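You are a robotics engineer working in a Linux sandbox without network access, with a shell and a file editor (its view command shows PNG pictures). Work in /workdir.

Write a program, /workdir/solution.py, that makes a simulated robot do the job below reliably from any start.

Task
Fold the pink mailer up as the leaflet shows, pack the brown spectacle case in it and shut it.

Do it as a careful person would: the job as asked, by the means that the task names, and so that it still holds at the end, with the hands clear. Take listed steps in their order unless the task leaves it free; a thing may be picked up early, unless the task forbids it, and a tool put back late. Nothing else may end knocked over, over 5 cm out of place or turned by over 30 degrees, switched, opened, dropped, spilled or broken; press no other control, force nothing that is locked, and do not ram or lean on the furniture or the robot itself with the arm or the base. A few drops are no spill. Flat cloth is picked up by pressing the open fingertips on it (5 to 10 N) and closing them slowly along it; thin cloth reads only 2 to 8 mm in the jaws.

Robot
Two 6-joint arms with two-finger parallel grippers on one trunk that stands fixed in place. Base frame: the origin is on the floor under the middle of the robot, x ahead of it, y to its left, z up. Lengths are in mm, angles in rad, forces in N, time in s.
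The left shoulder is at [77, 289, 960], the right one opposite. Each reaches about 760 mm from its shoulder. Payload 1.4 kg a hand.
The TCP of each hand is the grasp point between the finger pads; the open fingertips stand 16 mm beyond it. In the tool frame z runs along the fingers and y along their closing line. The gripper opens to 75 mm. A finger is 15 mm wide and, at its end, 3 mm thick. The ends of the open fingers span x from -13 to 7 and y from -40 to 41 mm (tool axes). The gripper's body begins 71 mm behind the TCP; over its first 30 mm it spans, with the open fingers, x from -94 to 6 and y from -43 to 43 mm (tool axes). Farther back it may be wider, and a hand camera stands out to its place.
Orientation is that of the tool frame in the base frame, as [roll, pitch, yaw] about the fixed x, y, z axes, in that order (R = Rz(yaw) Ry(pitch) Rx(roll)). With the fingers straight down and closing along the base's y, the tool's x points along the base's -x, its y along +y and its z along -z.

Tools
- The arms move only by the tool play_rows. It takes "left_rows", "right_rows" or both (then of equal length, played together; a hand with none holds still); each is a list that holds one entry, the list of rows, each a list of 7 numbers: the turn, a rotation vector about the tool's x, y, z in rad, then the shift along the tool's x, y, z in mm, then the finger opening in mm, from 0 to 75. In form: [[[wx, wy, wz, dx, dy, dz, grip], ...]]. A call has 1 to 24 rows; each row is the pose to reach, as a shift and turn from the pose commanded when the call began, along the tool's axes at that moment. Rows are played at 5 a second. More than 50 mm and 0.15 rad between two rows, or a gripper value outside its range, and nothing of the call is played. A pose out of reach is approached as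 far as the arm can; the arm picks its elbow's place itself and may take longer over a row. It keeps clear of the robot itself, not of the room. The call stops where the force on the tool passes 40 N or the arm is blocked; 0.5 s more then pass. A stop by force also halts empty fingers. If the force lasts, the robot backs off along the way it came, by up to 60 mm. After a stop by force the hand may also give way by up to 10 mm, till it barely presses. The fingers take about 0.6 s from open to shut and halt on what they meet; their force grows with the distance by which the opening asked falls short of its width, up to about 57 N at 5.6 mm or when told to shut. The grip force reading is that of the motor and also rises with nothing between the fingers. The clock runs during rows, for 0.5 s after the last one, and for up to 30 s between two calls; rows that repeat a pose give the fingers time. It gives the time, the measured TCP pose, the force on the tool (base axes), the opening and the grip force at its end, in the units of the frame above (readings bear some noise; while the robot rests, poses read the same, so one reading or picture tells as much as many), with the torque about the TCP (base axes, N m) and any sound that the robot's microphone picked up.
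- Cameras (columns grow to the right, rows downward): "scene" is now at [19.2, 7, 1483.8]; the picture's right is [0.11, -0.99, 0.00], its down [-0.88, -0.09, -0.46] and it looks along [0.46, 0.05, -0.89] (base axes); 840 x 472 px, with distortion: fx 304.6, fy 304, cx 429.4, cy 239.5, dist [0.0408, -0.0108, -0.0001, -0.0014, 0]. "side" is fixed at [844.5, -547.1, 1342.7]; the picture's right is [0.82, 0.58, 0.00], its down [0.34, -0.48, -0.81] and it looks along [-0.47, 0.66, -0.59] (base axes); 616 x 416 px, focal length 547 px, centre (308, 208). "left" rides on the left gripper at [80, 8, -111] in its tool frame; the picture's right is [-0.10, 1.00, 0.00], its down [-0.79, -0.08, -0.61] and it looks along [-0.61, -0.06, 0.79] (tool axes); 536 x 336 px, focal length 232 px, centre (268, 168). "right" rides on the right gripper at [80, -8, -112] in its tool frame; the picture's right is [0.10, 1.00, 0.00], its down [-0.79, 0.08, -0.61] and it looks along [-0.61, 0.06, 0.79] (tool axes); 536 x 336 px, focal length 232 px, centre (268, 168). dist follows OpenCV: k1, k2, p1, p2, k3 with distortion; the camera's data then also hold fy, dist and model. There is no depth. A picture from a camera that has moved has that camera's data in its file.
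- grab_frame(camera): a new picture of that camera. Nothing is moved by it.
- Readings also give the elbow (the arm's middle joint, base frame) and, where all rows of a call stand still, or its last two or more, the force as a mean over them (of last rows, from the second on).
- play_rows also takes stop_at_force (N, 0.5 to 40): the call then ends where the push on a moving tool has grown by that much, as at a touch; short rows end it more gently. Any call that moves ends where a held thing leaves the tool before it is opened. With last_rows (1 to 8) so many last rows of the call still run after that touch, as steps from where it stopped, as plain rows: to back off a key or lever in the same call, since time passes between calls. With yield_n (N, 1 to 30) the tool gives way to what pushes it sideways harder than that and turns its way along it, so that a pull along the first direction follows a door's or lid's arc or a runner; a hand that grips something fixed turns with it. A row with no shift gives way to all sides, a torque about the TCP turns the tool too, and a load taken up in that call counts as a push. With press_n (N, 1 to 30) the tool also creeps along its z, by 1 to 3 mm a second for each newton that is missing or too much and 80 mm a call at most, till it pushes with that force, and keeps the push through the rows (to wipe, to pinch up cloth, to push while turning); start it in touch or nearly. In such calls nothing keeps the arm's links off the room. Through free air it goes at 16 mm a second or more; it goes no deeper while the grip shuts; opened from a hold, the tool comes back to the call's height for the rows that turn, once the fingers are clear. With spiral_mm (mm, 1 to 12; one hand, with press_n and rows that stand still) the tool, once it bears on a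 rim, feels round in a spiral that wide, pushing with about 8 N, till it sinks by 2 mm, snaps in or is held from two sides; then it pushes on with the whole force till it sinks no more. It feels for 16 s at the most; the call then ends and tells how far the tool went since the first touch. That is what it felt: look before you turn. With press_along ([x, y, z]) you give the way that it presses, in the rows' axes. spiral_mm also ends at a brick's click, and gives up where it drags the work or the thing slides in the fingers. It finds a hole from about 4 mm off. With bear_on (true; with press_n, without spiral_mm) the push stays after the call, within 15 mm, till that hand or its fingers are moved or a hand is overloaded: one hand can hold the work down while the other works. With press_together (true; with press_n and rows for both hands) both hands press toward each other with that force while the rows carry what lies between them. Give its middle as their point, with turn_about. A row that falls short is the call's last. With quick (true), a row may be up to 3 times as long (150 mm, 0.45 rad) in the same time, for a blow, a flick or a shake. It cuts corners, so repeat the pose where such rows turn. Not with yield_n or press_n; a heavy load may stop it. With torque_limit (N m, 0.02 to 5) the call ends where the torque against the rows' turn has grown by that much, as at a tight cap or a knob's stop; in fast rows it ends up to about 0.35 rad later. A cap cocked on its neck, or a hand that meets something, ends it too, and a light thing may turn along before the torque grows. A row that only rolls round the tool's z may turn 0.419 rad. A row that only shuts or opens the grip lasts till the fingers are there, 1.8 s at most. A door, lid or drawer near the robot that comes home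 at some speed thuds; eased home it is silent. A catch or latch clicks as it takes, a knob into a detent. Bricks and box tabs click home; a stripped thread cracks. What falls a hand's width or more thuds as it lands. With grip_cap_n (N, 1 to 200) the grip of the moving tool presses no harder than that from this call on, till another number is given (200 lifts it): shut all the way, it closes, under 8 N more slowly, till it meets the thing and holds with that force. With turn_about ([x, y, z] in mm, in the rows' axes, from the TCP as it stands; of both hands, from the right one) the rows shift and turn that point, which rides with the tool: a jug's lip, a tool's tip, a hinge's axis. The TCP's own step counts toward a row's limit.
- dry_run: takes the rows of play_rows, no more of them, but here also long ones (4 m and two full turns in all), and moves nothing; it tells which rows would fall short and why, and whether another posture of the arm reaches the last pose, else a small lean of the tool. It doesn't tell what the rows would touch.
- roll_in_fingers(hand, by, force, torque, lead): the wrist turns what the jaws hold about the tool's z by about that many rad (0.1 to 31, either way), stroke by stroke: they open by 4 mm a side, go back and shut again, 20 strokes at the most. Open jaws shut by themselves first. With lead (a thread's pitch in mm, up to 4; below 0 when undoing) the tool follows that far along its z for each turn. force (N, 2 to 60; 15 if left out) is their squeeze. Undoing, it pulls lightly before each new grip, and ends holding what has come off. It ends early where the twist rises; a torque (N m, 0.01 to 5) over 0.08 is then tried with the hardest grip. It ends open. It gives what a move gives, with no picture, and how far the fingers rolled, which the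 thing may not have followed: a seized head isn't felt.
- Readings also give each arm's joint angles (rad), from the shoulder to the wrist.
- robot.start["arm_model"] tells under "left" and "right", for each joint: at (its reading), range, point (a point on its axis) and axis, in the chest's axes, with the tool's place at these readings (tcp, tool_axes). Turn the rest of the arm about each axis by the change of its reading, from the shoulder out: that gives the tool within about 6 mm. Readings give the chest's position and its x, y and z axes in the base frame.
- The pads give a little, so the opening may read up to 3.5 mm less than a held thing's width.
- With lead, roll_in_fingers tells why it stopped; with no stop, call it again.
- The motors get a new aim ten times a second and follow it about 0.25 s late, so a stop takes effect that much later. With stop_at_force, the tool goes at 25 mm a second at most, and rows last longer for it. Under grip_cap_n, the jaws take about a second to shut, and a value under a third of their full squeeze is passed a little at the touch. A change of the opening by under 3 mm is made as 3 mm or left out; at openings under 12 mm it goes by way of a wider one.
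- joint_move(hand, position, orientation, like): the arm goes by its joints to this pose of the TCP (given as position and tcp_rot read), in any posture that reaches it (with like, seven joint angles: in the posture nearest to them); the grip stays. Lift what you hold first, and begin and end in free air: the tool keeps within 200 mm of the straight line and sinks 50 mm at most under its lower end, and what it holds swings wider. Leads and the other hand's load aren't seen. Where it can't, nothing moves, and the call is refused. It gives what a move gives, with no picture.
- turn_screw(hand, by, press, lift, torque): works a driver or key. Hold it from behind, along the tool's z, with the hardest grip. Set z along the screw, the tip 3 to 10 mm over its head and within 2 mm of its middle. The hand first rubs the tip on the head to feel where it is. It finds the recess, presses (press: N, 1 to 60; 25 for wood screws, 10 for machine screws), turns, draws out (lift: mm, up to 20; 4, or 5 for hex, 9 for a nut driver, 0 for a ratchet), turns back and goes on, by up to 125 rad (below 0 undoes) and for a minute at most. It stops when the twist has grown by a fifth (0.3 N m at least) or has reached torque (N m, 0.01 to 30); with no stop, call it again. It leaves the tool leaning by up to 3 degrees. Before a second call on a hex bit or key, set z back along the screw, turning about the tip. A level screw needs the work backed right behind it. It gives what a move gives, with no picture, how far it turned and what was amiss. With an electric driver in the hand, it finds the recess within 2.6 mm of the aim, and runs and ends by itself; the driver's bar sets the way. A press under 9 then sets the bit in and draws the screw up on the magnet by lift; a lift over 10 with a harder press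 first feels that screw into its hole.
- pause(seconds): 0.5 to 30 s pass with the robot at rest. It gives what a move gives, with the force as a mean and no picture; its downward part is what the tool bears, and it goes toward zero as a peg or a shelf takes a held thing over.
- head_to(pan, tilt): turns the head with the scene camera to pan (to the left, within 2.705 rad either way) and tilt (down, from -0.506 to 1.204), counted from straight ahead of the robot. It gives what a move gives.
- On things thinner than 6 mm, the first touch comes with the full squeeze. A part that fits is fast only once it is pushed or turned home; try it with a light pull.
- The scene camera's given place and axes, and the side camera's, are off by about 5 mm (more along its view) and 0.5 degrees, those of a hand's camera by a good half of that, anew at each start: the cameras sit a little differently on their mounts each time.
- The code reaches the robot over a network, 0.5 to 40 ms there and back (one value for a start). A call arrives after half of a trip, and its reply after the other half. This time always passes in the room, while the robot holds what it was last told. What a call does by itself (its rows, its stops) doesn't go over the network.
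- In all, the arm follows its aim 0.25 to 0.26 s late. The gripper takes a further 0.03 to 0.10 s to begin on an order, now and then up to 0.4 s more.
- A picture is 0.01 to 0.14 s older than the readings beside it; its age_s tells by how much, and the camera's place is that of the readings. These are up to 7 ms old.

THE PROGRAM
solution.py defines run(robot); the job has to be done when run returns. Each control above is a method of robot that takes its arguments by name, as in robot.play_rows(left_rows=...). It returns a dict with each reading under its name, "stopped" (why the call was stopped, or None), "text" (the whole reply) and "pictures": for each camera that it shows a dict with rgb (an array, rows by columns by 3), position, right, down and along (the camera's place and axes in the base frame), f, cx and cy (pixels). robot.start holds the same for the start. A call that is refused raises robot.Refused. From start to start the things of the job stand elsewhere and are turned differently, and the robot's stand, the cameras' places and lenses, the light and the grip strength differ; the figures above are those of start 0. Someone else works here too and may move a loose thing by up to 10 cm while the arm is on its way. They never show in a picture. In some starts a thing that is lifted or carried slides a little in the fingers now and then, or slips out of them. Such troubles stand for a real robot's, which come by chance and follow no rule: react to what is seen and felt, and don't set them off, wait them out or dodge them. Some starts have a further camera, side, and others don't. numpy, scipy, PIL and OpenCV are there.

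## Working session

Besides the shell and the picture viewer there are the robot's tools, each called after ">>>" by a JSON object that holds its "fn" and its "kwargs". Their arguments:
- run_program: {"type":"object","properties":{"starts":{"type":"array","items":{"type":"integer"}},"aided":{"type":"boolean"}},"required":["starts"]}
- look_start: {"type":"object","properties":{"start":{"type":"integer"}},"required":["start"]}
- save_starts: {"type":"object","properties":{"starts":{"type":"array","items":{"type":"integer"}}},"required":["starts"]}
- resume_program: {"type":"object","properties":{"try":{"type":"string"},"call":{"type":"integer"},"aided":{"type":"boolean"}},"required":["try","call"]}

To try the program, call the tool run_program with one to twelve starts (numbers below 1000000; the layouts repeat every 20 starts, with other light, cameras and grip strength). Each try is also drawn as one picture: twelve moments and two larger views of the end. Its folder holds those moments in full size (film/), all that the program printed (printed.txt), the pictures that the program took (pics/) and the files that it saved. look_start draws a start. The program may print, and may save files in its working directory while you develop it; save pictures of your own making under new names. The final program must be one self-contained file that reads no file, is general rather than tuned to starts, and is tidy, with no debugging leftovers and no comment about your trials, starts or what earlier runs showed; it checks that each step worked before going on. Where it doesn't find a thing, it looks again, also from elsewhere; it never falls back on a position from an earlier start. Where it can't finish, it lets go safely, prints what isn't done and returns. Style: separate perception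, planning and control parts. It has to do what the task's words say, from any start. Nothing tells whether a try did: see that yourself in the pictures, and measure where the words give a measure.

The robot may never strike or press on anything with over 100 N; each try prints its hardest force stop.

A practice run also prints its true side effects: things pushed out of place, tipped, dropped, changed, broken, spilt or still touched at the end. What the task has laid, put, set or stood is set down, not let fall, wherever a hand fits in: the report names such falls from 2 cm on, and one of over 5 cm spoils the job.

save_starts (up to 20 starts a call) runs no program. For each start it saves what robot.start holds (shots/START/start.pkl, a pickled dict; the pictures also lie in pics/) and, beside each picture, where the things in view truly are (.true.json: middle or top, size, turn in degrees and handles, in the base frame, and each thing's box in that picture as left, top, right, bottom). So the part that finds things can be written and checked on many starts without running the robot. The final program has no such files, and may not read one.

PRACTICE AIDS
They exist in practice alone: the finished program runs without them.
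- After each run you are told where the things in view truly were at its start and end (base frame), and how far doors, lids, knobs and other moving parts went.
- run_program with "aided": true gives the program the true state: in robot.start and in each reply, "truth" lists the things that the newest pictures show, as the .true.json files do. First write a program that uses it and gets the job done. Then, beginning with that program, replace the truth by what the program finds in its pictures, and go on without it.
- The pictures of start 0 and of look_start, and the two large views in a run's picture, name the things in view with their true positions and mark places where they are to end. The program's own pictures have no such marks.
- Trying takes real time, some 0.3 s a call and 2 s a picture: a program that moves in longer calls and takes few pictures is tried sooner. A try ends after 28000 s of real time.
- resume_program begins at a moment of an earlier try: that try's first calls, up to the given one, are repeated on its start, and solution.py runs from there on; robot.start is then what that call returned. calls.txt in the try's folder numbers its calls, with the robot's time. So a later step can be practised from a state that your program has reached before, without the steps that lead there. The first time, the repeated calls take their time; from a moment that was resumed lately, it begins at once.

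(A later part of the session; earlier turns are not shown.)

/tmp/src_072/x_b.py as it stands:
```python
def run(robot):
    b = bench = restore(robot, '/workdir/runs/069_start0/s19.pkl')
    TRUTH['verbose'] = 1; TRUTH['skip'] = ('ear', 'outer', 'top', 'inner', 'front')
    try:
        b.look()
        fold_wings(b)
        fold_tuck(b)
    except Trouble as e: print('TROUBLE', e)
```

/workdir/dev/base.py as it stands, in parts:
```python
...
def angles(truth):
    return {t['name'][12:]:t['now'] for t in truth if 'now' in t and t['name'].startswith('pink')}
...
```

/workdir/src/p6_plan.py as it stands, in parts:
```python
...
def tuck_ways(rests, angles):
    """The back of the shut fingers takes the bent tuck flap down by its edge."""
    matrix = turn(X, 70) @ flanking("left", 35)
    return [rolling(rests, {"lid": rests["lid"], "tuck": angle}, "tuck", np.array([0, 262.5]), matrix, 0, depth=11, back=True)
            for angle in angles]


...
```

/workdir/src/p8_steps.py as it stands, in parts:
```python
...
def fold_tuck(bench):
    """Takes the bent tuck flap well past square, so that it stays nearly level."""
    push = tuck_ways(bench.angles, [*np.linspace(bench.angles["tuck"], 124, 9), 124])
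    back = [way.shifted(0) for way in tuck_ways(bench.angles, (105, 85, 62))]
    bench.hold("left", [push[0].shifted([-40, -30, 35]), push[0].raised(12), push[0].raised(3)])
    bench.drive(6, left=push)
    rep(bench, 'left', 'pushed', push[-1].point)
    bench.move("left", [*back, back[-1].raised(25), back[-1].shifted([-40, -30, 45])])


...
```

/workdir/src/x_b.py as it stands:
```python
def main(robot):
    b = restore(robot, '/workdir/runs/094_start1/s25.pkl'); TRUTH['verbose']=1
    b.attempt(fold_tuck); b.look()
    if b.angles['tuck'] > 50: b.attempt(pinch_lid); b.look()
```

```bash
cd /workdir/src; cat p4_vision.py; cat ../runs/095_start1/out.txt
```

```text
# ------------------------------------------------------------------ perception


def image_of(picture, points):
    """The pixels at which points in the camera's frame show."""
    depth = np.maximum(points[..., 2], 1)
    x, y = points[..., 0] / depth, points[..., 1] / depth
    if "dist" in picture:
        k1, k2, p1, p2 = picture["dist"][:4]
        r2 = np.minimum(x * x + y * y, 4)
        gain = 1 + k1 * r2 + k2 * r2 * r2
        x, y = (x * gain + 2 * p1 * x * y + p2 * (r2 + 2 * x * x),
                y * gain + p1 * (r2 + 2 * y * y) + 2 * p2 * x * y)
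    return np.stack([picture["cx"] + picture["f"] * x,
                     picture["cy"] + picture.get("fy", picture["f"]) * y], -1) - 0.5


class View:
    """One picture with its camera."""

    def __init__(self, picture, camera, table_colour=None):
        self.picture, self.camera, self.slack = picture, camera, np.full(6, 1e-3)
        self.rgb = cv2.GaussianBlur(picture["rgb"].astype(np.float32), (0, 0), 0.7) + 4
        self.chroma = np.log(self.rgb[..., [0, 2]] / self.rgb[..., [1]])
        self.free = np.ones(self.rgb.shape[:2], np.uint8)
        self.table_colour = self.find_table_colour() if table_colour is None else table_colour
        red, blue = np.moveaxis(self.chroma - self.table_colour, -1, 0)
        self.red, self.blue = red, blue
        self.pink = np.clip(np.minimum(red / 0.2, blue / 0.13), 0, 1).astype(np.float32)
        dark = (self.rgb[..., 1] < 0.4 * np.percentile(self.rgb[..., 1], 90)) & (red < 0.15)
        dark = cv2.morphologyEx(dark.astype(np.uint8), cv2.MORPH_OPEN, np.ones((5, 5)))
        self.free[cv2.dilate(dark, np.ones((3, 3))) > 0] = 0

    def project(self, points):
        return image_of(self.picture, apply(inverse(self.camera), points))

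    def hide(self, points):
        """Leaves out the part of the picture that the hull of the points covers."""
        local = apply(inverse(self.camera), points)
        local = local[local[:, 2] > 10]
        if len(local) > 2:
            hull = cv2.convexHull(np.round(image_of(self.picture, local)).astype(np.int32))
            cv2.fillConvexPoly(self.free, hull, 0)
            cv2.polylines(self.free, [hull], True, 0, 7)

    @staticmethod
    def sample(image, pixels, outside=0.0):
        return map_coordinates(image, [pixels[..., 1], pixels[..., 0]], order=1, cval=outside)

    def from_above(self, image, height=0.0):
        """The image as a map of the table, one cell for each point of GRID."""
        return self.sample(image.astype(np.float32), self.project(GRID + Z * height))

    def find_table_colour(self):
        green = self.from_above(self.rgb[..., 1])
        lit = green > 0.6 * np.percentile(green[green > 0], 90)
        colours = np.stack([self.from_above(self.chroma[..., k])[lit] for k in (0, 1)], -1)
        colours = colours[np.abs(colours - [0.06, -0.14]).max(1) < 0.16]
        return np.median(colours, 0)


CELL = 4.0
GRID = np.stack(np.meshgrid(np.arange(-100, 1000, CELL), np.arange(-560, 700, CELL), [TABLE_Z],
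                            indexing="ij"), -1)[:, :, 0]


def cell_of(points):
    return (points[..., :2] - GRID[0, 0, :2]) / CELL


def find_blank(view, yaws=range(-180, 180, 3)):
    """Matches the flat blank's shape on the table: its frame and the share of it that is seen."""
    pink = view.from_above(view.pink * view.free, BOARD)
    bare = view.from_above((np.hypot(view.red, view.blue) < 0.1) & (view.rgb[..., 1] > 70)
                           & (view.free > 0), BOARD)
    span = np.arange(-BLANK_REACH - 20, BLANK_REACH + 21, CELL)
    around = np.stack(np.meshgrid(span, span, [0], indexing="ij"), -1)[:, :, 0]
    best = (-np.inf, None)
    for yaw in yaws:
        inside = (panel_at(around @ turn(Z, yaw)) >= 0).astype(np.float32)
        ring = cv2.dilate(inside, np.ones((11, 11))) - inside
        score = (cv2.filter2D(pink, -1, inside - ring, borderType=cv2.BORDER_CONSTANT)
                 - cv2.filter2D(bare, -1, inside, borderType=cv2.BORDER_CONSTANT)) / inside.sum()
        if score.max() > best[0]:
            x, y, _ = GRID[np.unravel_index(score.argmax(), score.shape)]
            best = (score.max(), on_table(x, y, yaw))
    return best[1], best[0]


class Outline:
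    """The mailer's edges that a view should show, for a guess at its frame and angles."""

    def __init__(self, view, frame, angles):
        poses = panel_poses(angles)
        eye = apply(inverse(frame), view.camera[:3, 3])
        facing = np.sign([apply(inverse(p), eye)[2] for p in poses])
        flat = EDGE_POINT + Z * BOARD / 2 * facing[EDGE_PANEL, None]

        def place(points):
            return place_points(poses, EDGE_PANEL, points)

        def show(points):
            return view.project(apply(frame, place(points)))

        pixels = show(flat)
        along = show(flat + 0.5 * np.cross(Z, EDGE_NORMAL)) - pixels
        normals = along[:, ::-1] * [1, -1] / (np.linalg.norm(along, axis=1)[:, None] + 1e-9)
        spread = ((show(flat + 0.5 * EDGE_NORMAL) - pixels) * normals).sum(1) * 2
        normals *= np.sign(spread)[:, None]
        mm_a_pixel = 1 / np.maximum(np.abs(spread), 0.02)[:, None]
        ahead = apply(inverse(view.camera) @ frame, place(flat))[:, 2] > 20
        seen = (ahead & (np.abs(spread) > 0.1) & (view.sample(view.free, pixels) > 0)
                & (first_hit(poses, eye, place(flat - EDGE_NORMAL)) == EDGE_PANEL))
        behind = np.maximum(*[first_hit(poses, eye, place(flat + EDGE_NORMAL * (1 + k * mm_a_pixel)))
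                              for k in (1, 3)])
        self.panel, self.flat, self.behind = EDGE_PANEL[seen], flat[seen], behind[seen]
        self.pixels, self.normals = pixels[seen], normals[seen]


def place_points(poses, panels, points):
    return np.einsum("nij,nj->ni", poses[panels, :3, :3], points) + poses[panels, :3, 3]


def find_pink_rims(view, pixels, normals, reach):
    """Along each normal, the step from pink to something else: whether found, and how far off."""
    steps = np.arange(-reach - 3, reach + 3.1, 0.5)
    line = pixels[:, None] + normals[:, None] * steps[:, None]
    pink, free = view.sample(view.pink, line), view.sample(view.free, line)
    tint = view.sample(view.rgb[..., 0] - view.rgb[..., 1] * np.exp(view.table_colour[0]), line)
    inner, outer = (pink[:, :-12] + pink[:, 2:-10]) / 2, (pink[:, 12:] + pink[:, 10:-2]) / 2
    usable = (inner > 0.65) & (outer < 0.45) & (free[:, :-12] > 0) & (free[:, 12:] > 0)
    fall = np.maximum(tint[:, 5:-7] - tint[:, 7:-5], 0) * usable
    offsets = steps[6:-6]
    best = (fall * np.exp(-0.5 * (offsets / reach) ** 2)).argmax(1)
    fall = np.maximum(tint[:, 5:-7] - tint[:, 7:-5], 0) * (np.abs(offsets - offsets[best, None]) <= 2)
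    found = usable[np.arange(len(best)), best] & (fall.max(1) > 2.5)
    return found, (fall ** 2 * offsets).sum(1) / ((fall ** 2).sum(1) + 1e-9)


class Fit:
    """Lays the mailer's outline on one or more views.

    spread is how far its frame may be off (turns, then shifts, in its own axes);
    loose names the angles to fit as well, each with how far it may be off.
    """

    def __init__(self, views, frame, angles, spread, loose=None, reaches=(16, 8, 4, 2.5)):
        self.views, self.start, self.guess, self.loose = views, frame, angles, loose or {}
        spread = np.concatenate([spread, list(self.loose.values())] + [v.slack for v in views])
        self.x = np.zeros(len(spread))
        self.place()
        for reach in reaches:
            matches = [self.match(k, reach) for k in range(len(views))]
            for _ in range(4):
                parts = [self.misses(k, *match[:4]) for k, match in enumerate(matches)]
                miss, slopes = (np.concatenate(part) for part in zip(*parts))
                weighted = slopes.T / (max(reach / 4, 1.0) ** 2 + (2 * miss) ** 2)
                self.information = weighted @ slopes
                self.x -= np.linalg.solve(self.information + np.diag(spread ** -2.0),
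                                          weighted @ miss + self.x / spread ** 2)
                self.place()
        self.share = (np.abs(miss) < 1.2).sum() / max(sum(match[4] for match in matches), 50)
        self.doubt = np.sqrt(np.diag(np.linalg.inv(self.information + np.diag(spread ** -2.0))))

    def place(self):
        frame, folds, cameras = np.split(self.x, [6, 6 + len(self.loose)])
        self.frame = self.start @ nudge(frame)
        self.angles = {**self.guess, **{name: self.guess.get(name, 0) + change
                                        for name, change in zip(self.loose, folds)}}
        self.poses = panel_poses(self.angles)
        self.cameras = [view.camera @ nudge(change)
                        for view, change in zip(self.views, cameras.reshape(-1, 6))]

    def match(self, k, reach):
        """The outline's points that are found in a view, where, and how many were sought."""
        view = self.views[k]
        outline = Outline(view, view.camera @ inverse(self.cameras[k]) @ self.frame, self.angles)
        rim = np.flatnonzero(outline.behind < 0)
        found, offsets = find_pink_rims(view, outline.pixels[rim], outline.normals[rim], reach)
        use = rim[found]
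        goals = outline.pixels[use] + outline.normals[use] * offsets[found, None]
        return outline.panel[use], outline.flat[use], goals, outline.normals[use], len(rim)

    def misses(self, k, panels, flat, goals, normals):
        """By how many pixels the matched points are off, and how that changes with the fit."""
        def off(points):
            return ((image_of(self.views[k].picture, points) - goals) * normals).sum(1)

        def twist(points, gradient):
            return np.c_[np.radians(np.cross(points, gradient)), gradient]

        points, seen_from = place_points(self.poses, panels, flat), inverse(self.cameras[k]) @ self.frame
        local = apply(seen_from, points)
        gradient = np.stack([off(local + 0.1 * e) - off(local) for e in (X, Y, Z)], -1) / 0.1
        slopes = np.zeros((len(points), len(self.x)))
        slopes[:, :6] = twist(points, gradient @ seen_from[:3, :3])
        creases, axes = crease_lines(self.poses)
        for column, j in enumerate(map(NAMES.index, self.loose), 6):
            slopes[:, column] = CARRIES[j, panels] * np.radians(
                np.cross(points - creases[j], slopes[:, 3:6]) @ axes[j])
        first = 6 + len(self.loose) + 6 * k
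        slopes[:, first:first + 6] = -twist(local, gradient)
        return off(local), slopes


def find_table(view, frame):
    """A map of how far inside the table's top each point of GRID lies."""
    green = view.from_above(view.rgb[..., 1])
    bare = view.from_above(np.hypot(view.red, view.blue) < 0.09) > 0.5
    covered = view.from_above((view.pink > 0.3) | (view.red > 0.25)) > 0.5
    top = (bare & (green > 0.55 * np.percentile(green[bare], 80))) | covered
    top = cv2.morphologyEx(top.astype(np.uint8), cv2.MORPH_CLOSE, np.ones((4, 4)))
    labels = cv2.connectedComponents(cv2.morphologyEx(top, cv2.MORPH_OPEN, np.ones((9, 9))))[1]
    top = binary_fill_holes(labels == labels[tuple(cell_of(frame[:3, 3]).astype(int))])
    return distance_transform_edt(top) * CELL


def least_margin(table, points):
    return map_coordinates(table, cell_of(points).T, order=1).min()


def case_hull():
    """Points on the spectacle case, whose edges are rounded."""
    ball = [(cos(a) * cos(b), sin(a) * cos(b), sin(b))
            for a in range(0, 360, 30) for b in range(-90, 91, 30)]
    return np.array([Z * CASE[2] / 2 + np.sign(np.round(p, 3) + 1e-4) * (CASE / 2 - 11)
                     + np.multiply(p, 11) for p in ball])


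CASE_HULL = case_hull()


def find_case(view, near=None):
    """The spectacle case's frame on the table, fitted to a brown patch; None if none fits."""
    brown = ((view.red > 0.26) & (view.blue < -0.06) & (view.free > 0)).astype(np.uint8)
    brown = cv2.morphologyEx(brown, cv2.MORPH_CLOSE, np.ones((5, 5)))
    count, labels = cv2.connectedComponents(brown)
    cells = view.sample(labels, np.round(view.project(GRID + Z * CASE[2] / 2)))
    ways = np.array([(cos(a), sin(a)) for a in range(0, 360, 10)])
    best = (np.inf, None)
    for label in range(1, count):
        spots = GRID[cells == label][:, :2]
        if not 0.6 < len(spots) * CELL ** 2 / (CASE[0] * CASE[1]) < 3:
            continue
        if near is not None and np.linalg.norm(spots.mean(0) - near[:2]) > 200:
            continue
        extent = (np.argwhere(labels == label)[:, ::-1] @ ways.T).max(0)

        def misses(x):
            return (view.project(apply(on_table(*x), CASE_HULL)) @ ways.T).max(0) - extent

        along = np.linalg.svd(spots - spots.mean(0), full_matrices=False)[2][0]
        x = least_squares(misses, [*spots.mean(0), bearing(along)], loss="soft_l1").x
        scale = np.linalg.norm(on_table(*x)[:3, 3] - view.camera[:3, 3]) / view.picture["f"]
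        miss = np.abs(misses(x)).mean() * scale
        if miss < min(best[0], 7):
            best = (miss, on_table(*x))
    return best[1]


def find_apexes(arm, pictures):
    """The pixels at which the open fingers' dark tips end in the hand's own pictures."""
    grey = np.median([picture["rgb"].mean(-1) for picture in pictures], 0)
    steps = np.stack(np.meshgrid(*[np.arange(-14, 14.1, 0.25)] * 2), -1)
    apexes = []
    for guess in image_of(pictures[0], apply(inverse(arm.mount), APEXES)):
        patch = View.sample(grey, guess + steps)
        dark = steps[patch < np.percentile(patch, [3, 70]).mean()]
        top = dark[dark[:, 1] < dark[:, 1].min() + 1.5]
        apexes.append(guess + [top[:, 0].mean(), top[:, 1].min()])
    return np.array(apexes)


class Sighting:
    """The flat blank as a hand's camera saw it."""

    def __init__(self, joints, view, fit):
        self.joints, self.picture = joints, view.picture
        self.blank = inverse(view.camera) @ fit.frame
        doubt = (4 * np.linalg.inv(fit.information[:6, :6] + 1e-6 * np.eye(6))
                 + np.diag([0.15] * 3 + [0.7] * 3) ** 2)
        self.weight = np.linalg.cholesky(np.linalg.inv(doubt)).T


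def calibrate(arms, sightings, frame):
    """Finds both arms' errors from their sightings of the blank, and returns its frame."""
    apexes = {side: find_apexes(arm, [s.picture for s in sightings[side]])
              for side, arm in arms.items()}

    def misses(x):
        now, result = frame @ nudge(np.r_[0, 0, x[:3], 0]), [x[:3] / [3, 10, 10]]
        for (side, arm), errors in zip(arms.items(), x[3:].reshape(2, -1)):
            arm.errors = errors
            tips = image_of(sightings[side][0].picture, apply(inverse(arm.true_mount()), APEXES))
            result += [errors / arm.ERROR_SPREAD, (tips - apexes[side]).ravel() / 0.5]
            result += [s.weight @ difference(s.blank, inverse(arm.true_camera(s.joints)) @ now)
                       for s in sightings[side]]
        return np.concatenate(result)

    guess = np.zeros(3 + 2 * len(Arm.ERROR_SPREAD))
    best = least_squares(misses, guess, loss="soft_l1", f_scale=2, max_nfev=15).x
    return frame @ nudge(np.r_[0, 0, best[:3], 0]), np.sqrt(np.mean(misses(best) ** 2))


  l [0 34 199] err [0 0 -2] F1-0 box [0 0 2] tuck=36
  l [0 28 194] err [0 1 -1] F3+0 box [0 0 2] tuck=44
  l [0 23 188] err [0 2 -1] F4+0 box [0 0 2] tuck=56
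  l [-1 18 179] err [-1 1 -2] F5-0 box [0 0 2] tuck=69
  l [-1 15 170] err [-1 1 -3] F5-1 box [0 0 2] tuck=81
  l [5 24 165] err [5 1 1] F6-0 box [0 0 2] lid=1 tuck=83
  l [4 24 154] err [4 0 -3] F7-1 box [0 0 2] tuck=104
  l [1 24 142] err [1 -2 -9] F7-3 box [0 0 2] lid=1 tuck=121
  l [-15 22 104] err [-15 -7 -41] F8-8 box [-1 -1 2] tuck=59
  l [-1 22 123] err [-1 -6 -22] F8-8 box [-1 -1 2] 
pushed  l tip [-1 22 123] err [-1 -6 -22] rot 4 f [0 0 -1] w0/44N box [-1 -1 2] lid=0 tuck=59
LOOK26 call 694 t1033 at 448,68,-64 moved [0 0 2] vs [1 1 0] 0.56 front=90 back=90 tuck=48 LO=89 LT=87 LI=92 LFE=90 LBE=90 LW=94 RO=90 RT=84 RI=95 RFE=90 RBE=90 RW=93 case [-2 3 19] 1
```

```bash
cd /workdir/src; python3 - <<'E'
import re
s=open('p8_steps.py').read()
s=s.replace('''[*np.linspace(bench.angles["tuck"], 124, 9), 124])''','''np.linspace(bench.angles["tuck"], 112, 9))''').replace("(105, 85, 62))]","(95, 78, 58))]")
open('p8_steps.py','w').write(s)
s=open('p6_plan.py').read()
s=s.replace("matrix, 0, depth=11, back=True)","matrix, 0, depth=13, back=True)")
open('p6_plan.py','w').write(s)
E
./mk x_b.py
```

```text
(no output)
```

>>> {"fn": "resume_program", "kwargs": {"try": "094_start1", "call": 674, "aided": true}}

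```text
start 1: the program ran to its end; ended at 1072 s after 55 calls; force stops 0; side effects: none; picture: runs/096_start1/film.png
truly, at the start (base frame, mm): pink mailer middle [473.0, 84.0, 741.0], turned -68.0 degrees; brown spectacle case middle [722.0, -31.0, 756.0], turned -129.0 degrees; pink mailer inside top [477.0, 85.0, 743.0], turned -68.0 degrees; pink mailer left front ear middle [354.0, 165.0, 741.0], turned to -0.0 degrees (shut 90.0, open 0.0); pink mailer left outer wall middle [428.0, 199.0, 741.0], turned to -0.0 degrees (shut 90.0, open 0.0); pink mailer left wall top middle [417.0, 226.0, 741.0], turned to 0.0 degrees (shut 90.0, open 0.0); pink mailer left inner wall middle [407.0, 252.0, 741.0], turned to 0.0 degrees (shut 90.0, open 0.0); pink mailer front wall middle [397.0, 54.0, 741.0], turned to 0.0 degrees (shut 90.0, open 0.0); pink mailer left back ear middle [505.0, 225.0, 741.0], turned to 0.0 degrees (shut 90.0, open 0.0); pink mailer right front ear middle [442.0, -57.0, 741.0], turned to -0.0 degrees (shut 90.0, open 0.0); pink mailer back wall middle [550.0, 114.0, 741.0], turned to -0.0 degrees (shut 90.0, open 0.0); pink mailer left lid wing middle [587.0, 242.0, 741.0], turned to 0.0 degrees (shut 90.0, open 0.0); pink mailer right outer wall middle [519.0, -31.0, 741.0], turned to -0.0 degrees (shut 90.0, open 0.0); pink mailer right wall top middle [529.0, -58.0, 741.0], turned to 0.0 degrees (shut 90.0, open 0.0); pink mailer right inner wall middle [540.0, -85.0, 741.0], turned to 0.0 degrees (shut 90.0, open 0.0); pink mailer lid middle [624.0, 144.0, 741.0], turned to -0.0 degrees (shut 90.0, open 0.0)
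truly, at the end (base frame, mm): pink mailer middle [365.0, 32.0, 741.0], turned -63.0 degrees; brown spectacle case middle [373.0, 39.0, 759.0], turned -62.0 degrees; pink mailer right lid wing middle [404.0, -45.0, 814.0], turned to 93.3 degrees (shut 90.0, open 0.0); pink mailer right wall top middle [408.0, -53.0, 793.0], turned to 83.9 degrees (shut 90.0, open 0.0); pink mailer left lid wing middle [326.0, 108.0, 814.0], turned to 93.5 degrees (shut 90.0, open 0.0); pink mailer right outer wall middle [410.0, -56.0, 767.0], turned to 89.5 degrees (shut 90.0, open 0.0); pink mailer right inner wall middle [407.0, -50.0, 768.0], turned to 95.3 degrees (shut 90.0, open 0.0); pink mailer left wall top middle [321.0, 117.0, 793.0], turned to 87.3 degrees (shut 90.0, open 0.0); pink mailer tuck flap middle [319.0, 8.0, 858.0], turned to 47.4 degrees (shut 90.0, open 0.0); pink mailer lid middle [376.0, 38.0, 827.0], turned to 49.7 degrees (shut 90.0, open 0.0); pink mailer left outer wall middle [320.0, 120.0, 767.0], turned to 89.5 degrees (shut 90.0, open 0.0); pink mailer back wall middle [415.0, 57.0, 767.0], turned to 91.4 degrees (shut 90.0, open 0.0); pink mailer front wall middle [315.0, 6.0, 767.0], turned to 90.6 degrees (shut 90.0, open 0.0); leaflet middle [681.0, 413.0, 873.0], turned -51.0 degrees
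truly, parts that move: pink mailer left front ear turns from 90 (shut) to 0 (open) degrees: -0 at the start, -0 to -0 on the way, -0 at the end; pink mailer left outer wall turns from 90 (shut) to 0 (open) degrees: -0 at the start, -0 to 89.5 on the way, 89.5 at the end; pink mailer left wall top turns from 90 (shut) to 0 (open) degrees: 0 at the start, 0 to 87.3 on the way, 87.3 at the end; pink mailer left inner wall turns from 90 (shut) to 0 (open) degrees: 0 at the start, 0 to 91.9 on the way, 91.9 at the end; pink mailer front wall turns from 90 (shut) to 0 (open) degrees: 0 at the start, 0 to 90.6 on the way, 90.6 at the end; pink mailer left back ear turns from 90 (shut) to 0 (open) degrees: 0 at the start, 0 to 0 on the way, 0 at the end; pink mailer right front ear turns from 90 (shut) to 0 (open) degrees: -0 at the start, -0 to -0 on the way, -0 at the end; pink mailer back wall turns from 90 (shut) to 0 (open) degrees: -0 at the start, -0 to 91.5 on the way, 91.4 at the end
```

```bash
/workdir/last
```

```text
/workdir/runs/096_start1
  l [-1 33 199] err [-1 0 -2] F1-0 box [-1 0 2] 
  l [-1 28 195] err [-1 1 -1] F3-0 box [-1 0 2] tuck=44
  l [-1 25 190] err [-1 3 -1] F4+0 box [-1 0 2] tuck=52
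  l [-2 20 181] err [-2 2 -3] F4-0 box [-1 0 2] tuck=66
  l [-1 17 176] err [-1 2 -1] F5-0 box [-1 0 2] tuck=73
  l [-2 16 168] err [-2 3 -2] F5-1 box [-1 0 2] lid=1 tuck=81
  l [6 25 163] err [6 -1 0] F7-1 box [-1 0 2] lid=2 tuck=87
  l [5 25 155] err [5 -1 -2] F7-1 box [-1 0 2] tuck=102
  ~~ box [-1, -2, 6] call 686 fold_tuck | bench.drive(6, left=push)
  l [0 25 139] err [0 -2 -13] F8-4 box [-2 -1 8] lid=-1 tuck=116
pushed  l tip [0 25 139] err [0 -2 -13] rot 3 f [2 -1 3] w0/44N box [-2 -2 9] lid=-0 tuck=96
LOOK26 call 693 t1032 at 452,73,-66 moved [-1 -2 7] vs [1 0 -2] 0.56 front=90 back=90 tuck=51 LO=89 LT=87 LI=92 LFE=90 LBE=90 LW=94 RO=90 RT=84 RI=95 RFE=90 RBE=90 RW=93 case [-2 2 19] 2
  l [1 42 183] err [1 1 4] F0+1 box [-1 0 2] 
  l [-3 42 167] err [-3 4 -8] F2-0 box [-1 0 2] lid=4 tuck=52
  l [-3 47 162] err [-3 10 -10] F4-2 box [-1 0 2] lid=5
  l [-2 49 158] err [-2 14 -10] F6-3 box [-1 0 2] 
  l [-3 50 151] err [-3 15 -13] F8-6 box [0 1 1] 
  l [-4 48 147] err [-4 13 -13] F9-9 box [0 0 -1] 
  ~~ box [0, 0, -14] call 703 pinch_lid | bench.drive(4, left=pinch[1:])
  l [-3 36 146] err [-3 0 -10] F10-10 box [-1 1 -14] 
  ~~ box [1, 0, -8] call 704 pinch_lid | bench.drive(4, left=pinch[1:])
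  l [-4 28 141] err [-4 -10 -11] F12-11 box [0 1 -21] 
  l [-3 26 141] err [-3 -12 -11] F12-11 box [-1 1 -24] 
pinch   l tip [-3 26 141] err [-3 -11 -11] rot 3 f [-1 -1 1] w25/0N box [-1 1 -24] back=91 lid=4 tuck=52
  ~~ box [-1, 0, -5] call 707 pinch_lid | bench.drive(2, left=carry_ways(rests, pinch[-1]))
  l [-7 25 129] err [-7 4 -18] F4+0 box [-1 0 -27] lid=4
  ~~ box [3, 0, -16] call 708 pinch_lid | bench.drive(2, left=carry_ways(rests, pinch[-1]))
  l [-8 8 126] err [-8 2 -14] F3-0 box [2 0 -43] lid=6
  ~~ box [2, 0, -11] call 709 pinch_lid | bench.drive(2, left=carry_ways(rests, pinch[-1]))
  l [-5 0 126] err [-5 7 -5] F2+1 box [4 0 -54] lid=7
  l [-1 -14 123] err [-1 5 3] F2+2 box [4 1 -55] lid=18
  l [-2 -35 101] err [-2 -6 -6] F2-0 box [4 0 -56] lid=36
  l [-2 -37 90] err [-2 0 -2] F2-1 box [4 0 -56] lid=47
  l [1 -40 77] err [1 2 0] F2-0 box [4 0 -56] lid=59
  l [3 -41 67] err [3 4 6] F2+1 box [5 1 -57] lid=72
down    l tip [3 -41 67] err [3 4 6] rot 2 f [-1 0 5] w25/0N box [5 1 -57] lid=72
  ~~ box [0, 3, -5] call 716 pinch_lid | bench.drive(4, left=shut)
  l [6 -19 85] err [0 6 6] F1+2 box [4 4 -59] lid=71
  ~~ box [0, 1, -14] call 717 pinch_lid | bench.drive(4, left=shut)
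  l [7 -24 78] err [1 2 0] F2+2 box [4 5 -73] 
  ~~ box [-1, -4, -15] call 718 pinch_lid | bench.drive(4, left=shut)
  l [-1 -35 65] err [-7 -8 -11] F2-1 box [3 3 -88] lid=75
  l [4 -32 64] err [-2 -4 -4] F3-2 box [3 3 -88] lid=76
  l [9 -27 65] err [3 3 4] F4-1 box [3 3 -88] lid=77
  l [12 -29 59] err [6 1 5] F6-0 box [3 3 -88] lid=86 tuck=51
  l [10 -30 57] err [4 -1 3] F9+0 box [3 3 -88] tuck=48
shut    l tip [10 -30 57] err [4 -1 3] rot 2 f [-2 0 11] w57/0N box [3 3 -88] lid=86 tuck=48
LOOK27 call 729 t1072 at 371,33,-62 moved [4 3 -90] vs [1 0 -1] 0.76 front=91 back=91 lid=50 tuck=47 LO=90 LT=87 LI=92 LFE=90 LBE=90 LW=94 RO=90 RT=84 RI=95 RFE=90 RBE=90 RW=93 case [-3 10 19] 1
```

```bash
cd /workdir/runs; ls -d 08* 09*; grep -n -A60 'crease_lid 1' 091_start1/out.txt | cut -c1-170 | head -40; cut -c1-150 092_start1/out.txt | head -70
```

```text
080_start0
081_start0
082_start0
083_start0
084_start1
084_start15
084_start6
084_start8
085_start1
086_start1
087_start1
088_start1
089_start1
090_start1
091_start1
092_start1
093_start1
094_start1
095_start1
096_start1
117:>> crease_lid 1
118-lower   r tip [7 -77 64] err [-3 -6 -1] rot 1 f [-1 -1 1] w0/11N box [-1 -1 1] lid=74 tuck=44
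119-LOOK25 call 678 t1005 at 416,61,-83 moved [0 1 2] vs [1 1 0] 0.68 front=90 back=91 lid=38 tuck=33 LO=90 LT=87 LI=92 LFE=90 LBE=90 LW=94 RO=90 RT=84 RI=95 RFE=90 RBE=9
120->> shut_lid 1
121-  l [10 14 81] err [0 3 0] F1+2 box [-1 -1 0] lid=54
122-  l [10 12 81] err [0 1 0] F1+3 box [-1 -1 0] lid=55
123-  l [11 10 80] err [1 -1 0] F1+3 box [-1 -1 0] lid=57
124-  l [10 10 81] err [0 -1 1] F1+2 box [-1 -1 0] 
125-  r [-8 -85 99] err [0 3 0] F1+2 box [-1 -1 0] 
126-  l [11 7 81] err [1 -3 0] F2+2 box [-1 -1 0] lid=58 tuck=38
127-  r [-8 -85 92] err [0 2 2] F2+3 box [-1 -1 0] 
128-  l [10 9 79] err [0 -1 -1] F3+2 box [-1 -1 1] lid=59 tuck=46
129-  r [-8 -84 82] err [0 0 0] F3+4 box [-1 -1 1] 
130-  l [10 8 79] err [0 -3 -2] F4+5 box [-1 -2 1] tuck=57
131-  r [-8 -81 73] err [0 0 -1] F4+3 box [-1 -2 1] 
132-  l [10 10 79] err [0 -1 -2] F5+5 box [0 -3 5] lid=60 tuck=64
133-  r [-8 -74 66] err [0 1 -1] F6+4 box [0 -3 5] 
134-  ~~ box [1, -3, 5] call 692 shut_lid | bench.chase(left=[ajar] * 3 + hook, right=[fold[0].shifted([0, -y, 4])
135-  l [8 12 78] err [-2 1 -3] F5+6 box [0 -4 7] lid=61 tuck=69
136-  r [-7 -67 61] err [1 0 0] F6+4 box [0 -4 7] 
137-  l [7 13 77] err [-3 2 -3] F6+7 box [1 -4 7] tuck=75
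138-  r [-7 -62 57] err [1 -5 -3] F6+3 box [1 -4 7] 
139-  l [9 13 79] err [-1 2 -1] F6+7 box [1 -4 7] lid=59 tuck=86
140-  r [-7 -54 56] err [1 -6 -4] F6+7 box [1 -4 7] 
141-  l [11 14 85] err [1 3 5] F6+4 box [0 -3 8] lid=54 tuck=105
142-  r [-8 -37 61] err [0 2 1] F6+6 box [0 -3 8] 
143-  l [12 13 85] err [2 2 5] F6+2 box [0 -3 8] tuck=116
144-  r [-8 -28 58] err [0 2 -2] F6+7 box [0 -3 8] 
145-  l [13 11 85] err [3 0 5] F6+5 box [0 -4 7] tuck=116
146-  r [-8 -28 58] err [0 2 -2] F6+8 box [0 -4 7] 
147-bent    r tip [-8 -28 58] err [3 1 -7] rot 1 f [-1 -2 -4] w0/11N box [0 -4 7] lid=54 tuck=116
148-  ~~ box [1, -2, -7] call 699 shut_lid | bench.move_both(right=[way.shifted(0) for way in fold[-2:1:-2]] + [fol
149-hop     r tip [-9 -66 111] err [-1 0 -1] rot 0 f [2 -2 0] w0/11N box [1 -5 0] lid=55 tuck=61
150-  l [8 13 79] err [-2 2 -2] F2+3 box [1 -5 0] lid=57
151-  r [-8 -63 102] err [0 -1 -2] F0+1 box [1 -5 0] 
152-  ~~ box [-1, 1, -7] call 703 shut_lid | bench.chase(left=hook, right=tuck)
153-  l [9 7 76] err [-1 -4 -5] F3+5 box [0 -4 -7] lid=59
154-  r [-7 -56 99] err [1 3 1] F1+2 box [0 -4 -7] 
155-  ~~ box [-2, -2, 3] call 704 shut_lid | bench.chase(left=hook, right=tuck)
156-  l [10 5 78] err [0 -6 -3] F3+9 box [-2 -6 -4] lid=60 tuck=62
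  ~~ box [19, -8, 20] call 671 shift_tray | bench.move("left", [held], step=6)
LOOK25 call 678 t1004 at 437,70,-64 moved [0 -2 -3] vs [1 1 -1] 0.61 front=90 back=90 tuck=33 LO=89 LT=87 LI=92 LFE=90 LBE=90 LW=94 RO=90 RT=84 RI=95 
  l [0 44 180] err [0 2 -3] F1-0 box [-1 0 0] lid=2
  l [-4 44 170] err [-4 6 -9] F3-1 box [-1 0 0] lid=4
  l [-4 46 164] err [-4 11 -12] F4-2 box [-1 0 0] lid=5
  l [-4 47 161] err [-4 15 -10] F6-3 box [-1 0 0] 
  l [-4 45 151] err [-4 14 -15] F6-5 box [-1 0 -3] 
  ~~ box [-1, 2, -8] call 687 pinch_lid | bench.drive(4, left=pinch[1:])
  l [-2 42 152] err [-2 11 -9] F6-6 box [-2 1 -8] lid=4
  ~~ box [0, -1, -6] call 688 pinch_lid | bench.drive(4, left=pinch[1:])
  l [-1 36 148] err [-1 4 -8] F7-7 box [-2 0 -14] 
  l [-3 31 143] err [-3 -3 -8] F8-7 box [-2 0 -19] 
  ~~ box [1, 0, -9] call 690 pinch_lid | bench.drive(4, left=pinch[1:])
  l [-3 27 142] err [-3 -7 -10] F8-7 box [-1 0 -23] 
pinch   l tip [-3 27 142] err [-3 -7 -10] rot 2 f [0 0 0] w26/0N box [-1 0 -23] lid=4
  l [-6 26 131] err [-6 7 -15] F4+1 box [-1 0 -26] 
  ~~ box [4, -1, -24] call 693 pinch_lid | bench.drive(2, left=carry_ways(rests, pinch[-1]))
  l [-8 4 125] err [-8 0 -14] F3-0 box [3 -1 -47] lid=6
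  ~~ box [1, 1, -11] call 694 pinch_lid | bench.drive(2, left=carry_ways(rests, pinch[-1]))
  l [-4 -1 125] err [-4 7 -5] F2+1 box [4 0 -58] lid=7
  l [0 -15 123] err [0 5 4] F2+2 box [4 0 -58] lid=18
  l [-1 -34 104] err [-1 -4 -2] F1+1 box [5 0 -58] lid=34
  l [-2 -38 87] err [-2 -1 -5] F1-0 box [5 0 -58] lid=48
  l [0 -40 77] err [0 2 0] F1+0 box [5 0 -60] lid=59
  l [3 -41 67] err [3 4 6] F1+2 box [5 0 -60] lid=71
down    l tip [3 -41 67] err [3 4 6] rot 2 f [-1 0 4] w26/0N box [5 0 -60] lid=71
  ~~ box [1, 5, -7] call 701 pinch_lid | bench.drive(4, left=shut)
  l [9 -20 85] err [3 6 7] F1+2 box [5 6 -64] lid=67
  ~~ box [-2, -2, -14] call 702 pinch_lid | bench.drive(4, left=shut)
  l [8 -25 79] err [2 1 2] F2+2 box [3 5 -78] lid=68
  ~~ box [0, -6, -19] call 703 pinch_lid | bench.drive(4, left=shut)
  l [0 -33 66] err [-6 -6 -10] F2-0 box [3 0 -96] lid=71
  l [3 -31 63] err [-3 -3 -5] F3-2 box [3 0 -96] lid=75
  l [9 -26 64] err [3 3 3] F4-1 box [3 0 -96] lid=76
  l [10 -30 57] err [4 -1 3] F6-0 box [3 0 -96] lid=87 tuck=32
  l [11 -32 55] err [5 -3 2] F9+0 box [3 0 -96] tuck=30
shut    l tip [11 -32 55] err [5 -3 2] rot 2 f [0 0 10] w57/0N box [3 0 -96] lid=87 tuck=30
LOOK26 call 714 t1044 at 349,28,-61 moved [3 0 -97] vs [0 0 0] 0.76 front=90 back=91 lid=50 tuck=30 LO=90 LT=87 LI=92 LFE=90 LBE=90 LW=93 RO=90 RT=84 
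```

```bash
cd /workdir/src; cat chk.py dry.py; cat ../dev/t/g7.py
```

```text
exec(open('/workdir/src/lib.py').read())
from scipy.spatial import ConvexHull
ST0=pickle.load(open('/workdir/shots/0/start.pkl','rb'))
def box_(x,y,z): return np.array([(a,b,c) for a in x for b in y for c in z],float)
def dense(V,step=14):
    H=ConvexHull(V);P=[V]
    for a,b in {tuple(sorted((s[i],s[(i+1)%3]))) for s in H.simplices for i in range(3)}:
        n=int(np.linalg.norm(V[a]-V[b])/step)
        if n:P.append(V[a]+(V[b]-V[a])*((np.arange(n)+1)/(n+1))[:,None])
    return np.vstack(P),np.unique(H.equations.round(4),axis=0)
_c={}
def parts(side,op):
    k=(side,round(op/4))
    if k not in _c:
        y=8*SIDES[side]
        _c[k]=[dense(V) for V in(finger_corners(1,op),finger_corners(-1,op),PALM.astype(float),box_((-82,-5),(-32,32),(-90,-190)),box_((55,100),(y-22,y+22),(-84,-135)),box_((-5,55),(-20,20),(-95,-130)))]
    return _c[k]
_lk,_X=pickle.load(open('/workdir/dev/spheres.pkl','rb'));_m=(_X[:,3]>13);_lk,_X=_lk[_m],_X[_m]
def spheres(ch):
    T,P,A=ch;z=T[:3,2]
    def fr(o,x,y): x=unit(x);y=unit(y-x*(y@x));return pose(np.c_[x,y,np.cross(x,y)],o)
    Fs=np.array([T,fr(P[5],A[4],np.cross(z,A[4])),fr(P[3],A[4],A[3]),fr(P[3],P[3]-P[2],A[3])])
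    C=np.einsum('kij,kj->ki',Fs[_lk,:3,:3],_X[:,:3])+Fs[_lk,:3,3]
    return np.vstack([C,P[3],P[4],P[5],(P[4]+P[5])/2]),np.r_[_X[:,3],38,34,34,34]
def sdist(side,op,T,pts,skip=None):
    L=apply(inverse(T),pts)
    return np.min([(L@E[:,:3].T+E[:,3]).max(1) for k,(_,E) in enumerate(parts(side,op)) if k!=skip],0)
_g=np.stack(np.meshgrid(np.arange(-210,211,7.),np.arange(-110,265,7.),[0.],indexing='ij'),-1).reshape(-1,3);_l=panel_at(_g)
PP=np.vstack([_g[_l>=0],EDGE_POINT]);PL=np.r_[_l[_l>=0],EDGE_PANEL]
def check(F,ways,angles,q0=None,ignore=()):
    """ways {side: Way in box frame} -> dict of clearances"""
    out={};geo={};q={}
    pts=place_points(panel_poses(angles),PL,PP)
    for s,w in ways.items():
        arm=ARMS[s];q[s],miss=arm.solve(F@w.tool,(q0 or Q0)[s]);ch=arm.chain(q[s]);op=w.opening or 0
        out[s[0]+'lim']=np.degrees(min((q[s]-arm.limits[0]).min(),(arm.limits[1]-q[s]).min(),2.95-q[s][2],q[s][2]-.35)) if miss<1 else -miss
        P=apply(F@w.tool,np.vstack([p for p,_ in parts(s,op)]));C,R=spheres(ch);geo[s]=(P,C,R,op,F@w.tool)
        beam=lambda p:np.linalg.norm(np.maximum(np.c_[p[:,0]-185,p[:,2]-845],0),axis=1)+np.minimum(np.maximum(p[:,0]-185,p[:,2]-845),0)
        out[s[0]+'beam']=min(beam(P).min(),(beam(C)-R).min())
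        leaf=lambda p:np.maximum((545+max(F[1,3]+20,0)*1.05+.5*(p[:,2]-740)-p@INWARD)*.9,p[:,2]-1060)
        out[s[0]+'leaf']=min(leaf(P).min(),(leaf(C)-R).min())
        loc=apply(inverse(F@w.tool),P);out[s[0]+'tab']=min(P[loc[:,2]<-10,2].min(),(C[:,2]-R).min())-740
        d=np.minimum(sdist(s,op,w.tool,pts,(0 if w.point[1]>0 else 1) if getattr(w,'skip',0) else None),(np.linalg.norm(apply(F,pts)[:,None]-C,axis=2)-R).min(1))-1.4
        for i,n in enumerate(NAMES):
            if n not in ignore and n!='base' and abs(pts[PL==i,2]).max()>4 and d[PL==i].min()<8: out[s[0]+':'+n]=d[PL==i].min()
    if len(geo)==2:
        a,b=geo['left'],geo['right']
        out['arms']=min(sdist('left',a[3],a[4],b[0]).min(),sdist('right',b[3],b[4],a[0]).min(),(sdist('left',a[3],a[4],b[1])-b[2]).min(),(sdist('right',b[3],b[4],a[1])-a[2]).min(),(np.linalg.norm(a[1][:,None]-b[1],axis=2)-a[2][:,None]-b[2]).min())
    return out,q
ARMS={s:Arm(ST0,s) for s in SIDES};Q0={s:ARMS[s].home for s in SIDES}
def report(name,frames,steps,ignore=()):
    """steps: list of (ways, angles)"""
    print('==',name)
    for F in frames:
        worst={};q=None
        for k,(ways,angles) in enumerate(steps):
            o,qq=check(F,ways,angles,q,ignore);q={**Q0,**(q or {}),**qq}
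            for key,v in o.items():
                if key not in worst or v<worst[key][0]: worst[key]=(v,k)
        print(f'  ({F[0,3]:.0f},{F[1,3]:.0f},{heading(F):.0f})',' '.join(f'{key}={v:.0f}@{k}' for key,(v,k) in worst.items() if v<25))
from scipy.optimize import minimize
FR=[on_table(410,-25,-70),on_table(425,85,-70)]
def margin(frames,steps,ignore,cap=22):
    v=[]
    for F in frames:
        q=None
        for ways,angles in steps:
            o,qq=check(F,ways,angles,q,ignore);q={**Q0,**(q or {}),**qq}
            v+=[x*(2.5 if ':' in k else 2 if 'tab' in k else 1) for k,x in o.items() if not any(k.endswith(i) for i in ignore)]
    v=np.minimum(np.array(v),cap+20);return -6*np.log(np.exp(-np.maximum(v,-60)/6).sum())
def optimise(name,build,x0,scale,ignore=(),frames=None,n=120,pen=lambda x:0):
    frames=frames or FR;x=np.array(x0,float);sc=np.array(scale,float);rng=np.random.default_rng(0)
    f=lambda x:margin(frames,build(x),ignore)-pen(x);best=f(x);s=1.
    for k in range(n):
        y=x+sc*s*rng.normal(size=len(x))*(rng.random(len(x))<.5);v=f(y)
        if v>best:x,best,s=y,v,min(s*1.3,1.5)
        else:s=max(s*.95,.25)
    report(f'{name} {x.round(0).astype(int).tolist()} {best:.0f}',frames,build(x),ignore);return x
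exec(open('/workdir/src/chk.py').read())
import inspect
def checkq(F,q,ops,angles):
    out={};geo={};pts=place_points(panel_poses(angles),PL,PP)
    for s in q:
        arm=ARMS[s];ch=arm.chain(q[s]);op=ops[s];T=ch[0]
        out[s[0]+'lim']=np.degrees(min((q[s]-arm.limits[0]).min(),(arm.limits[1]-q[s]).min(),2.95-q[s][2],q[s][2]-.35))
        P=apply(T,np.vstack([p for p,_ in parts(s,op)]));C,R=spheres(ch);geo[s]=(P,C,R,op,T)
        beam=lambda p:np.linalg.norm(np.maximum(np.c_[p[:,0]-185,p[:,2]-845],0),axis=1)+np.minimum(np.maximum(p[:,0]-185,p[:,2]-845),0)
        out[s[0]+'beam']=min(beam(P).min(),(beam(C)-R).min())
        leaf=lambda p:np.maximum((545+max(F[1,3]+20,0)*1.05+.5*(p[:,2]-740)-p@INWARD)*.9,p[:,2]-1060)
        out[s[0]+'leaf']=min(leaf(P).min(),(leaf(C)-R).min())
        loc=apply(inverse(T),P);out[s[0]+'tab']=min(P[loc[:,2]<-10,2].min(),(C[:,2]-R).min())-740
        d=np.minimum(sdist(s,op,inverse(F)@T,pts),(np.linalg.norm(apply(F,pts)[:,None]-C,axis=2)-R).min(1))-1.4
        for i,n in enumerate(NAMES):
            if abs(pts[PL==i,2]).max()>4: out[s[0]+':'+SHORT[n]]=d[PL==i].min()
    a,b=geo['left'],geo['right']
    out['arms']=min(sdist('left',a[3],a[4],b[0]).min(),sdist('right',b[3],b[4],a[0]).min(),(sdist('left',a[3],a[4],b[1])-b[2]).min(),(sdist('right',b[3],b[4],a[1])-a[2]).min(),(np.linalg.norm(a[1][:,None]-b[1],axis=2)-a[2][:,None]-b[2]).min())
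    return out
class DryHands(Hands):
    def joints(s,side): return s.goal[side] if hasattr(s,'goal') else s.arms[side].home
    def width(s,side): return s.opening[side] or getattr(s,'fakew',50)
    def on_step(s,*a): pass
    def play(s,paths,**o):
        fr=[f for f in inspect.stack(0) if 'p8_' in f.filename or 'p9_' in f.filename];key=(fr[0].function,fr[0].lineno) if fr else ('?',0)
        if key!=s.key: s.flush();s.key=key
        n=max(map(len,paths.values()))
        for k in range(n):
            for side,p in paths.items(): s.goal[side],s.load[side],s.opening[side]=p[max((k+1)*len(p)//n-1,0)]
            s.n+=1
            if k%2 and k<n-1: continue
            A={**s.b.angles,**(fr[0].frame.f_locals.get('rests',{}) if fr else {})}
            for kk,v in checkq(s.b.frame,s.goal,s.opening,A).items():
                if kk[0] in [x[0] for x in paths] or kk=='arms':
                    if kk not in s.worst or v<s.worst[kk][0]: s.worst[kk]=(v,s.n)
    def flush(s):
        t=' '.join(f'{k}={v:.0f}@{n}' for k,(v,n) in s.worst.items() if v<(8 if ':' in k else 12 if 'tab' in k or 'lim' in k else 20))
        if t: print(f'  {s.key[0]}:{s.key[1]} n{s.n}',t)
        s.worst={};s.n=0
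class Dry(Bench):
    def __init__(b,F,angles):
        b.hands=h=DryHands(type('R',(),dict(start=ST0)));h.b=b;h.key=None;h.worst={};h.n=0;b.arms=h.arms;b.frame=F;b.angles=dict(angles);b.watching=set(SIDES);b.entries={}
        t=apply(F,[0,20,20])
        for s in SIDES: h.goal[s]=lookout_joints(b.arms[s],t,heading(F)+LOOKOUTS[s])
    def look(b,*a,**k):
        b.angles.update(getattr(b,'after',{}));b.withdraw(*SIDES);b.hands.flush()
def rep(*a,**k): pass
def dry(f,angles,*a,after={},frames=None,**k):
    for F in frames or [on_table(410,-20,-74),on_table(428,90,-68)]:
        print(f'== {f.__name__} {a} ({F[0,3]:.0f},{F[1,3]:.0f},{heading(F):.0f})');b=Dry(F,{**dict.fromkeys(NAMES[1:],0),**angles});b.after=after
        try: f(b,*a,**k)
        except Trouble as e: print('TROUBLE',e,b.hands.key)
        b.hands.flush()
def zs(b): pass
exec(open('/workdir/src/dry.py').read())
A={'front':90,'back':90,'tuck':33,'left wing':94,'right wing':94}
for s in SIDES: A.update({f'{s} outer':90,f'{s} top':87,f'{s} inner':92,f'{s} front ear':90,f'{s} back ear':90})
dry(fold_tuck,A,frames=[on_table(440,70,-64),on_table(440,-20,-64)])
```

```bash
cd /workdir/runs; sed -n 156,200p 091_start1/out.txt | cut -c1-120 | grep -v '~~'; grep -l 'alone' 08*/out.txt; sed -n '/^hop/,/^shut/p' 083_start0/out.txt | cut -c1-120
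```

```text
  l [10 5 78] err [0 -6 -3] F3+9 box [-2 -6 -4] lid=60 tuck=62
  r [-11 -51 98] err [-3 2 5] F2+4 box [-2 -6 -4] 
  l [11 8 77] err [1 -3 -3] F4+11 box [-3 -8 2] lid=61 tuck=64
  r [-13 -45 97] err [-5 2 8] F4+10 box [-3 -8 2] 
  l [11 13 78] err [1 2 -3] F5+12 box [-3 -9 8] lid=65 tuck=67
  r [-14 -40 90] err [-6 0 4] F4+14 box [-3 -9 8] 
  l [11 15 77] err [1 4 -4] F5+13 box [-3 -8 12] lid=66 tuck=72
  r [-14 -37 87] err [-6 -3 2] F5+14 box [-3 -8 12] 
  l [9 18 76] err [-1 7 -4] F5+14 box [-2 -8 14] 
  r [-13 -34 87] err [-5 -2 3] F5+14 box [-2 -8 14] 
  l [8 17 72] err [-2 8 -5] F5+14 box [0 -8 16] lid=72
  r [-11 -35 76] err [-3 -1 0] F5+14 box [0 -8 16] 
  l [7 13 67] err [-3 7 -5] F5+14 box [2 -7 15] lid=78
  r [-7 -39 63] err [1 -3 -5] F5+12 box [2 -7 15] 
  l [7 12 63] err [-3 7 -5] F4+14 box [3 -6 14] lid=82
  r [-4 -39 56] err [4 -1 -3] F4+9 box [3 -6 14] 
  l [7 12 62] err [-3 8 -3] F4+14 box [3 -6 14] 
  r [-5 -42 53] err [3 -2 -1] F4+8 box [3 -6 14] 
in      r tip [-5 -42 53] err [-6 -5 2] rot 2 f [1 -6 2] w0/11N box [3 -6 14] lid=82 tuck=73
alone   l tip [8 0 59] err [-3 -3 -7] rot 1 f [0 -2 3] w60/1N box [3 -4 -1] tuck=61
  l [7 0 56] err [-3 -4 -7] F4-2 box [3 -4 -1] lid=84 tuck=60
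  l [10 2 56] err [0 -2 -2] F4-2 box [3 -4 -1] 
  l [12 5 55] err [2 2 2] F4-2 box [3 -4 -1] 
  l [12 5 55] err [2 2 2] F4-1 box [3 -4 -1] 
shut    l tip [13 3 56] err [2 2 1] rot 1 f [0 0 2] w60/0N box [3 -4 -1] lid=84
LOOK26 call 726 t1060 at 423,67,-71 moved [13 -5 8] vs [1 -1 0] 0.68 front=90 back=90 lid=46 tuck=57 LO=89 LT=87 LI=92 L
>> shift_tray 2
LOOK27 call 738 t1079 at 462,74,-81 moved [2 -8 51] vs [0 0 0] 0.41 front=91 back=90 lid=46 tuck=60 LO=89 LT=87 LI=92 LF
>> shift_tray 3
LOOK28 call 750 t1098 at 492,71,-87 moved [-5 -1 80] vs [0 1 1] 0.44 front=91 back=91 lid=51 tuck=61 LO=90 LT=87 LI=92 L
>> shift_tray 4
LOOK29 call 762 t1119 at 522,67,-94 moved [-11 6 109] vs [0 0 0] 0.51 front=91 back=91 lid=51 tuck=61 LO=90 LT=87 LI=92 
>> shift_tray 5
LOOK30 call 774 t1140 at 552,61,-101 moved [-18 17 138] vs [0 -1 0] 0.65 front=91 back=91 lid=51 tuck=61 LO=90 LT=87 LI=
081_start0/out.txt
082_start0/out.txt
083_start0/out.txt
hop     r t1091 tip [ -0. -67. 111.] err [ 2. -1. -1.] rot 0 f [ 1. -1.  0.] w0/10N box [ 2. -0. -2.] LW=92 lid=53 tuck=
  l [11. 13. 79.] err [ 1.  2. -1.] F2+2 box [ 2. -0. -2.] lid=54
  r [ -2. -64. 102.] err [ 0. -1. -2.] F0+1 box [ 2. -0. -2.] 
  l [10.  9. 80.] err [-0. -1. -1.] F3+2 box [ 2. -0. -2.] lid=56
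  r [ -1. -56.  99.] err [1. 3. 1.] F1+2 box [ 2. -0. -2.] 
  l [ 9.  8. 80.] err [-1. -3. -1.] F3+3 box [ 1. -1. -2.] lid=57 tuck=78
  r [ -2. -52.  95.] err [-0.  1.  2.] F2+3 box [ 1. -1. -2.] 
  l [ 9.  8. 78.] err [-1. -2. -2.] F4+5 box [ 1. -2. -1.] lid=58 tuck=92
  r [ -4. -48.  90.] err [-2. -1.  1.] F4+2 box [ 1. -2. -1.] 
  l [10. 11. 78.] err [-0.  0. -2.] F5+6 box [-0. -2.  3.] lid=59 tuck=102
  r [ -5. -41.  88.] err [-3. -1.  1.] F4+4 box [-0. -2.  3.] 
  l [11. 13. 78.] err [ 1.  3. -2.] F5+6 box [-0. -2.  6.] tuck=112
  r [ -6. -35.  85.] err [-4. -2.  0.] F5+6 box [-0. -2.  6.] 
  l [11. 14. 78.] err [ 1.  3. -2.] F5+8 box [-0. -1.  8.] 
  r [ -4. -33.  85.] err [-2. -2.  0.] F5+8 box [-0. -1.  8.] 
  l [10. 12. 76.] err [-0.  4. -0.] F5+8 box [ 2. -0.  9.] lid=64 tuck=113
  r [ -3. -35.  77.] err [-1. -1.  1.] F5+9 box [ 2. -0.  9.] 
  l [ 9. 10. 71.] err [-1.  3. -1.] F5+10 box [ 3. -0.  9.] lid=69
  r [ -1. -37.  67.] err [ 1. -1. -1.] F5+8 box [ 3. -0.  9.] 
  l [ 8.  9. 67.] err [-2.  3. -1.] F4+12 box [ 5. -0.  9.] lid=75 tuck=111
  r [  2. -39.  55.] err [ 4. -1. -4.] F4+5 box [ 5. -0.  9.] 
  l [ 8.  8. 63.] err [-2.  3. -1.] F4+14 box [ 5. -0.  8.] lid=77 tuck=109
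  r [  1. -40.  50.] err [ 3. -0. -3.] F4+4 box [ 5. -0.  8.] 
in      r t1102 tip [  1. -40.  50.] err [-1. -3. -3.] rot 1 f [ 2. -4.  1.] w0/9N box [ 5. -0.  8.] LW=92 lid=77 tuck=1
alone   l t1104 tip [10.  1. 62.] err [-0. -2. -3.] rot 1 f [0. 1. 2.] w61/0N box [ 6. -0. -3.] LW=92 lid=77 tuck=100 RW
  l [ 9.  4. 58.] err [-1. -0. -5.] F4-1 box [ 6. -0. -3.] lid=81 tuck=98
  l [11.  4. 58.] err [ 1.  1. -0.] F4-1 box [ 6. -0. -3.] 
  l [12.  9. 57.] err [2. 6. 4.] F4-0 box [ 6. -0. -3.] 
  l [12.  9. 56.] err [2. 6. 2.] F4+0 box [ 6. -0. -3.] lid=82
shut    l t1108 tip [13.  6. 57.] err [2. 6. 2.] rot 1 f [0. 2. 4.] w58/0N box [ 6. -0. -3.] LW=92 lid=82 tuck=97 RW=91
```

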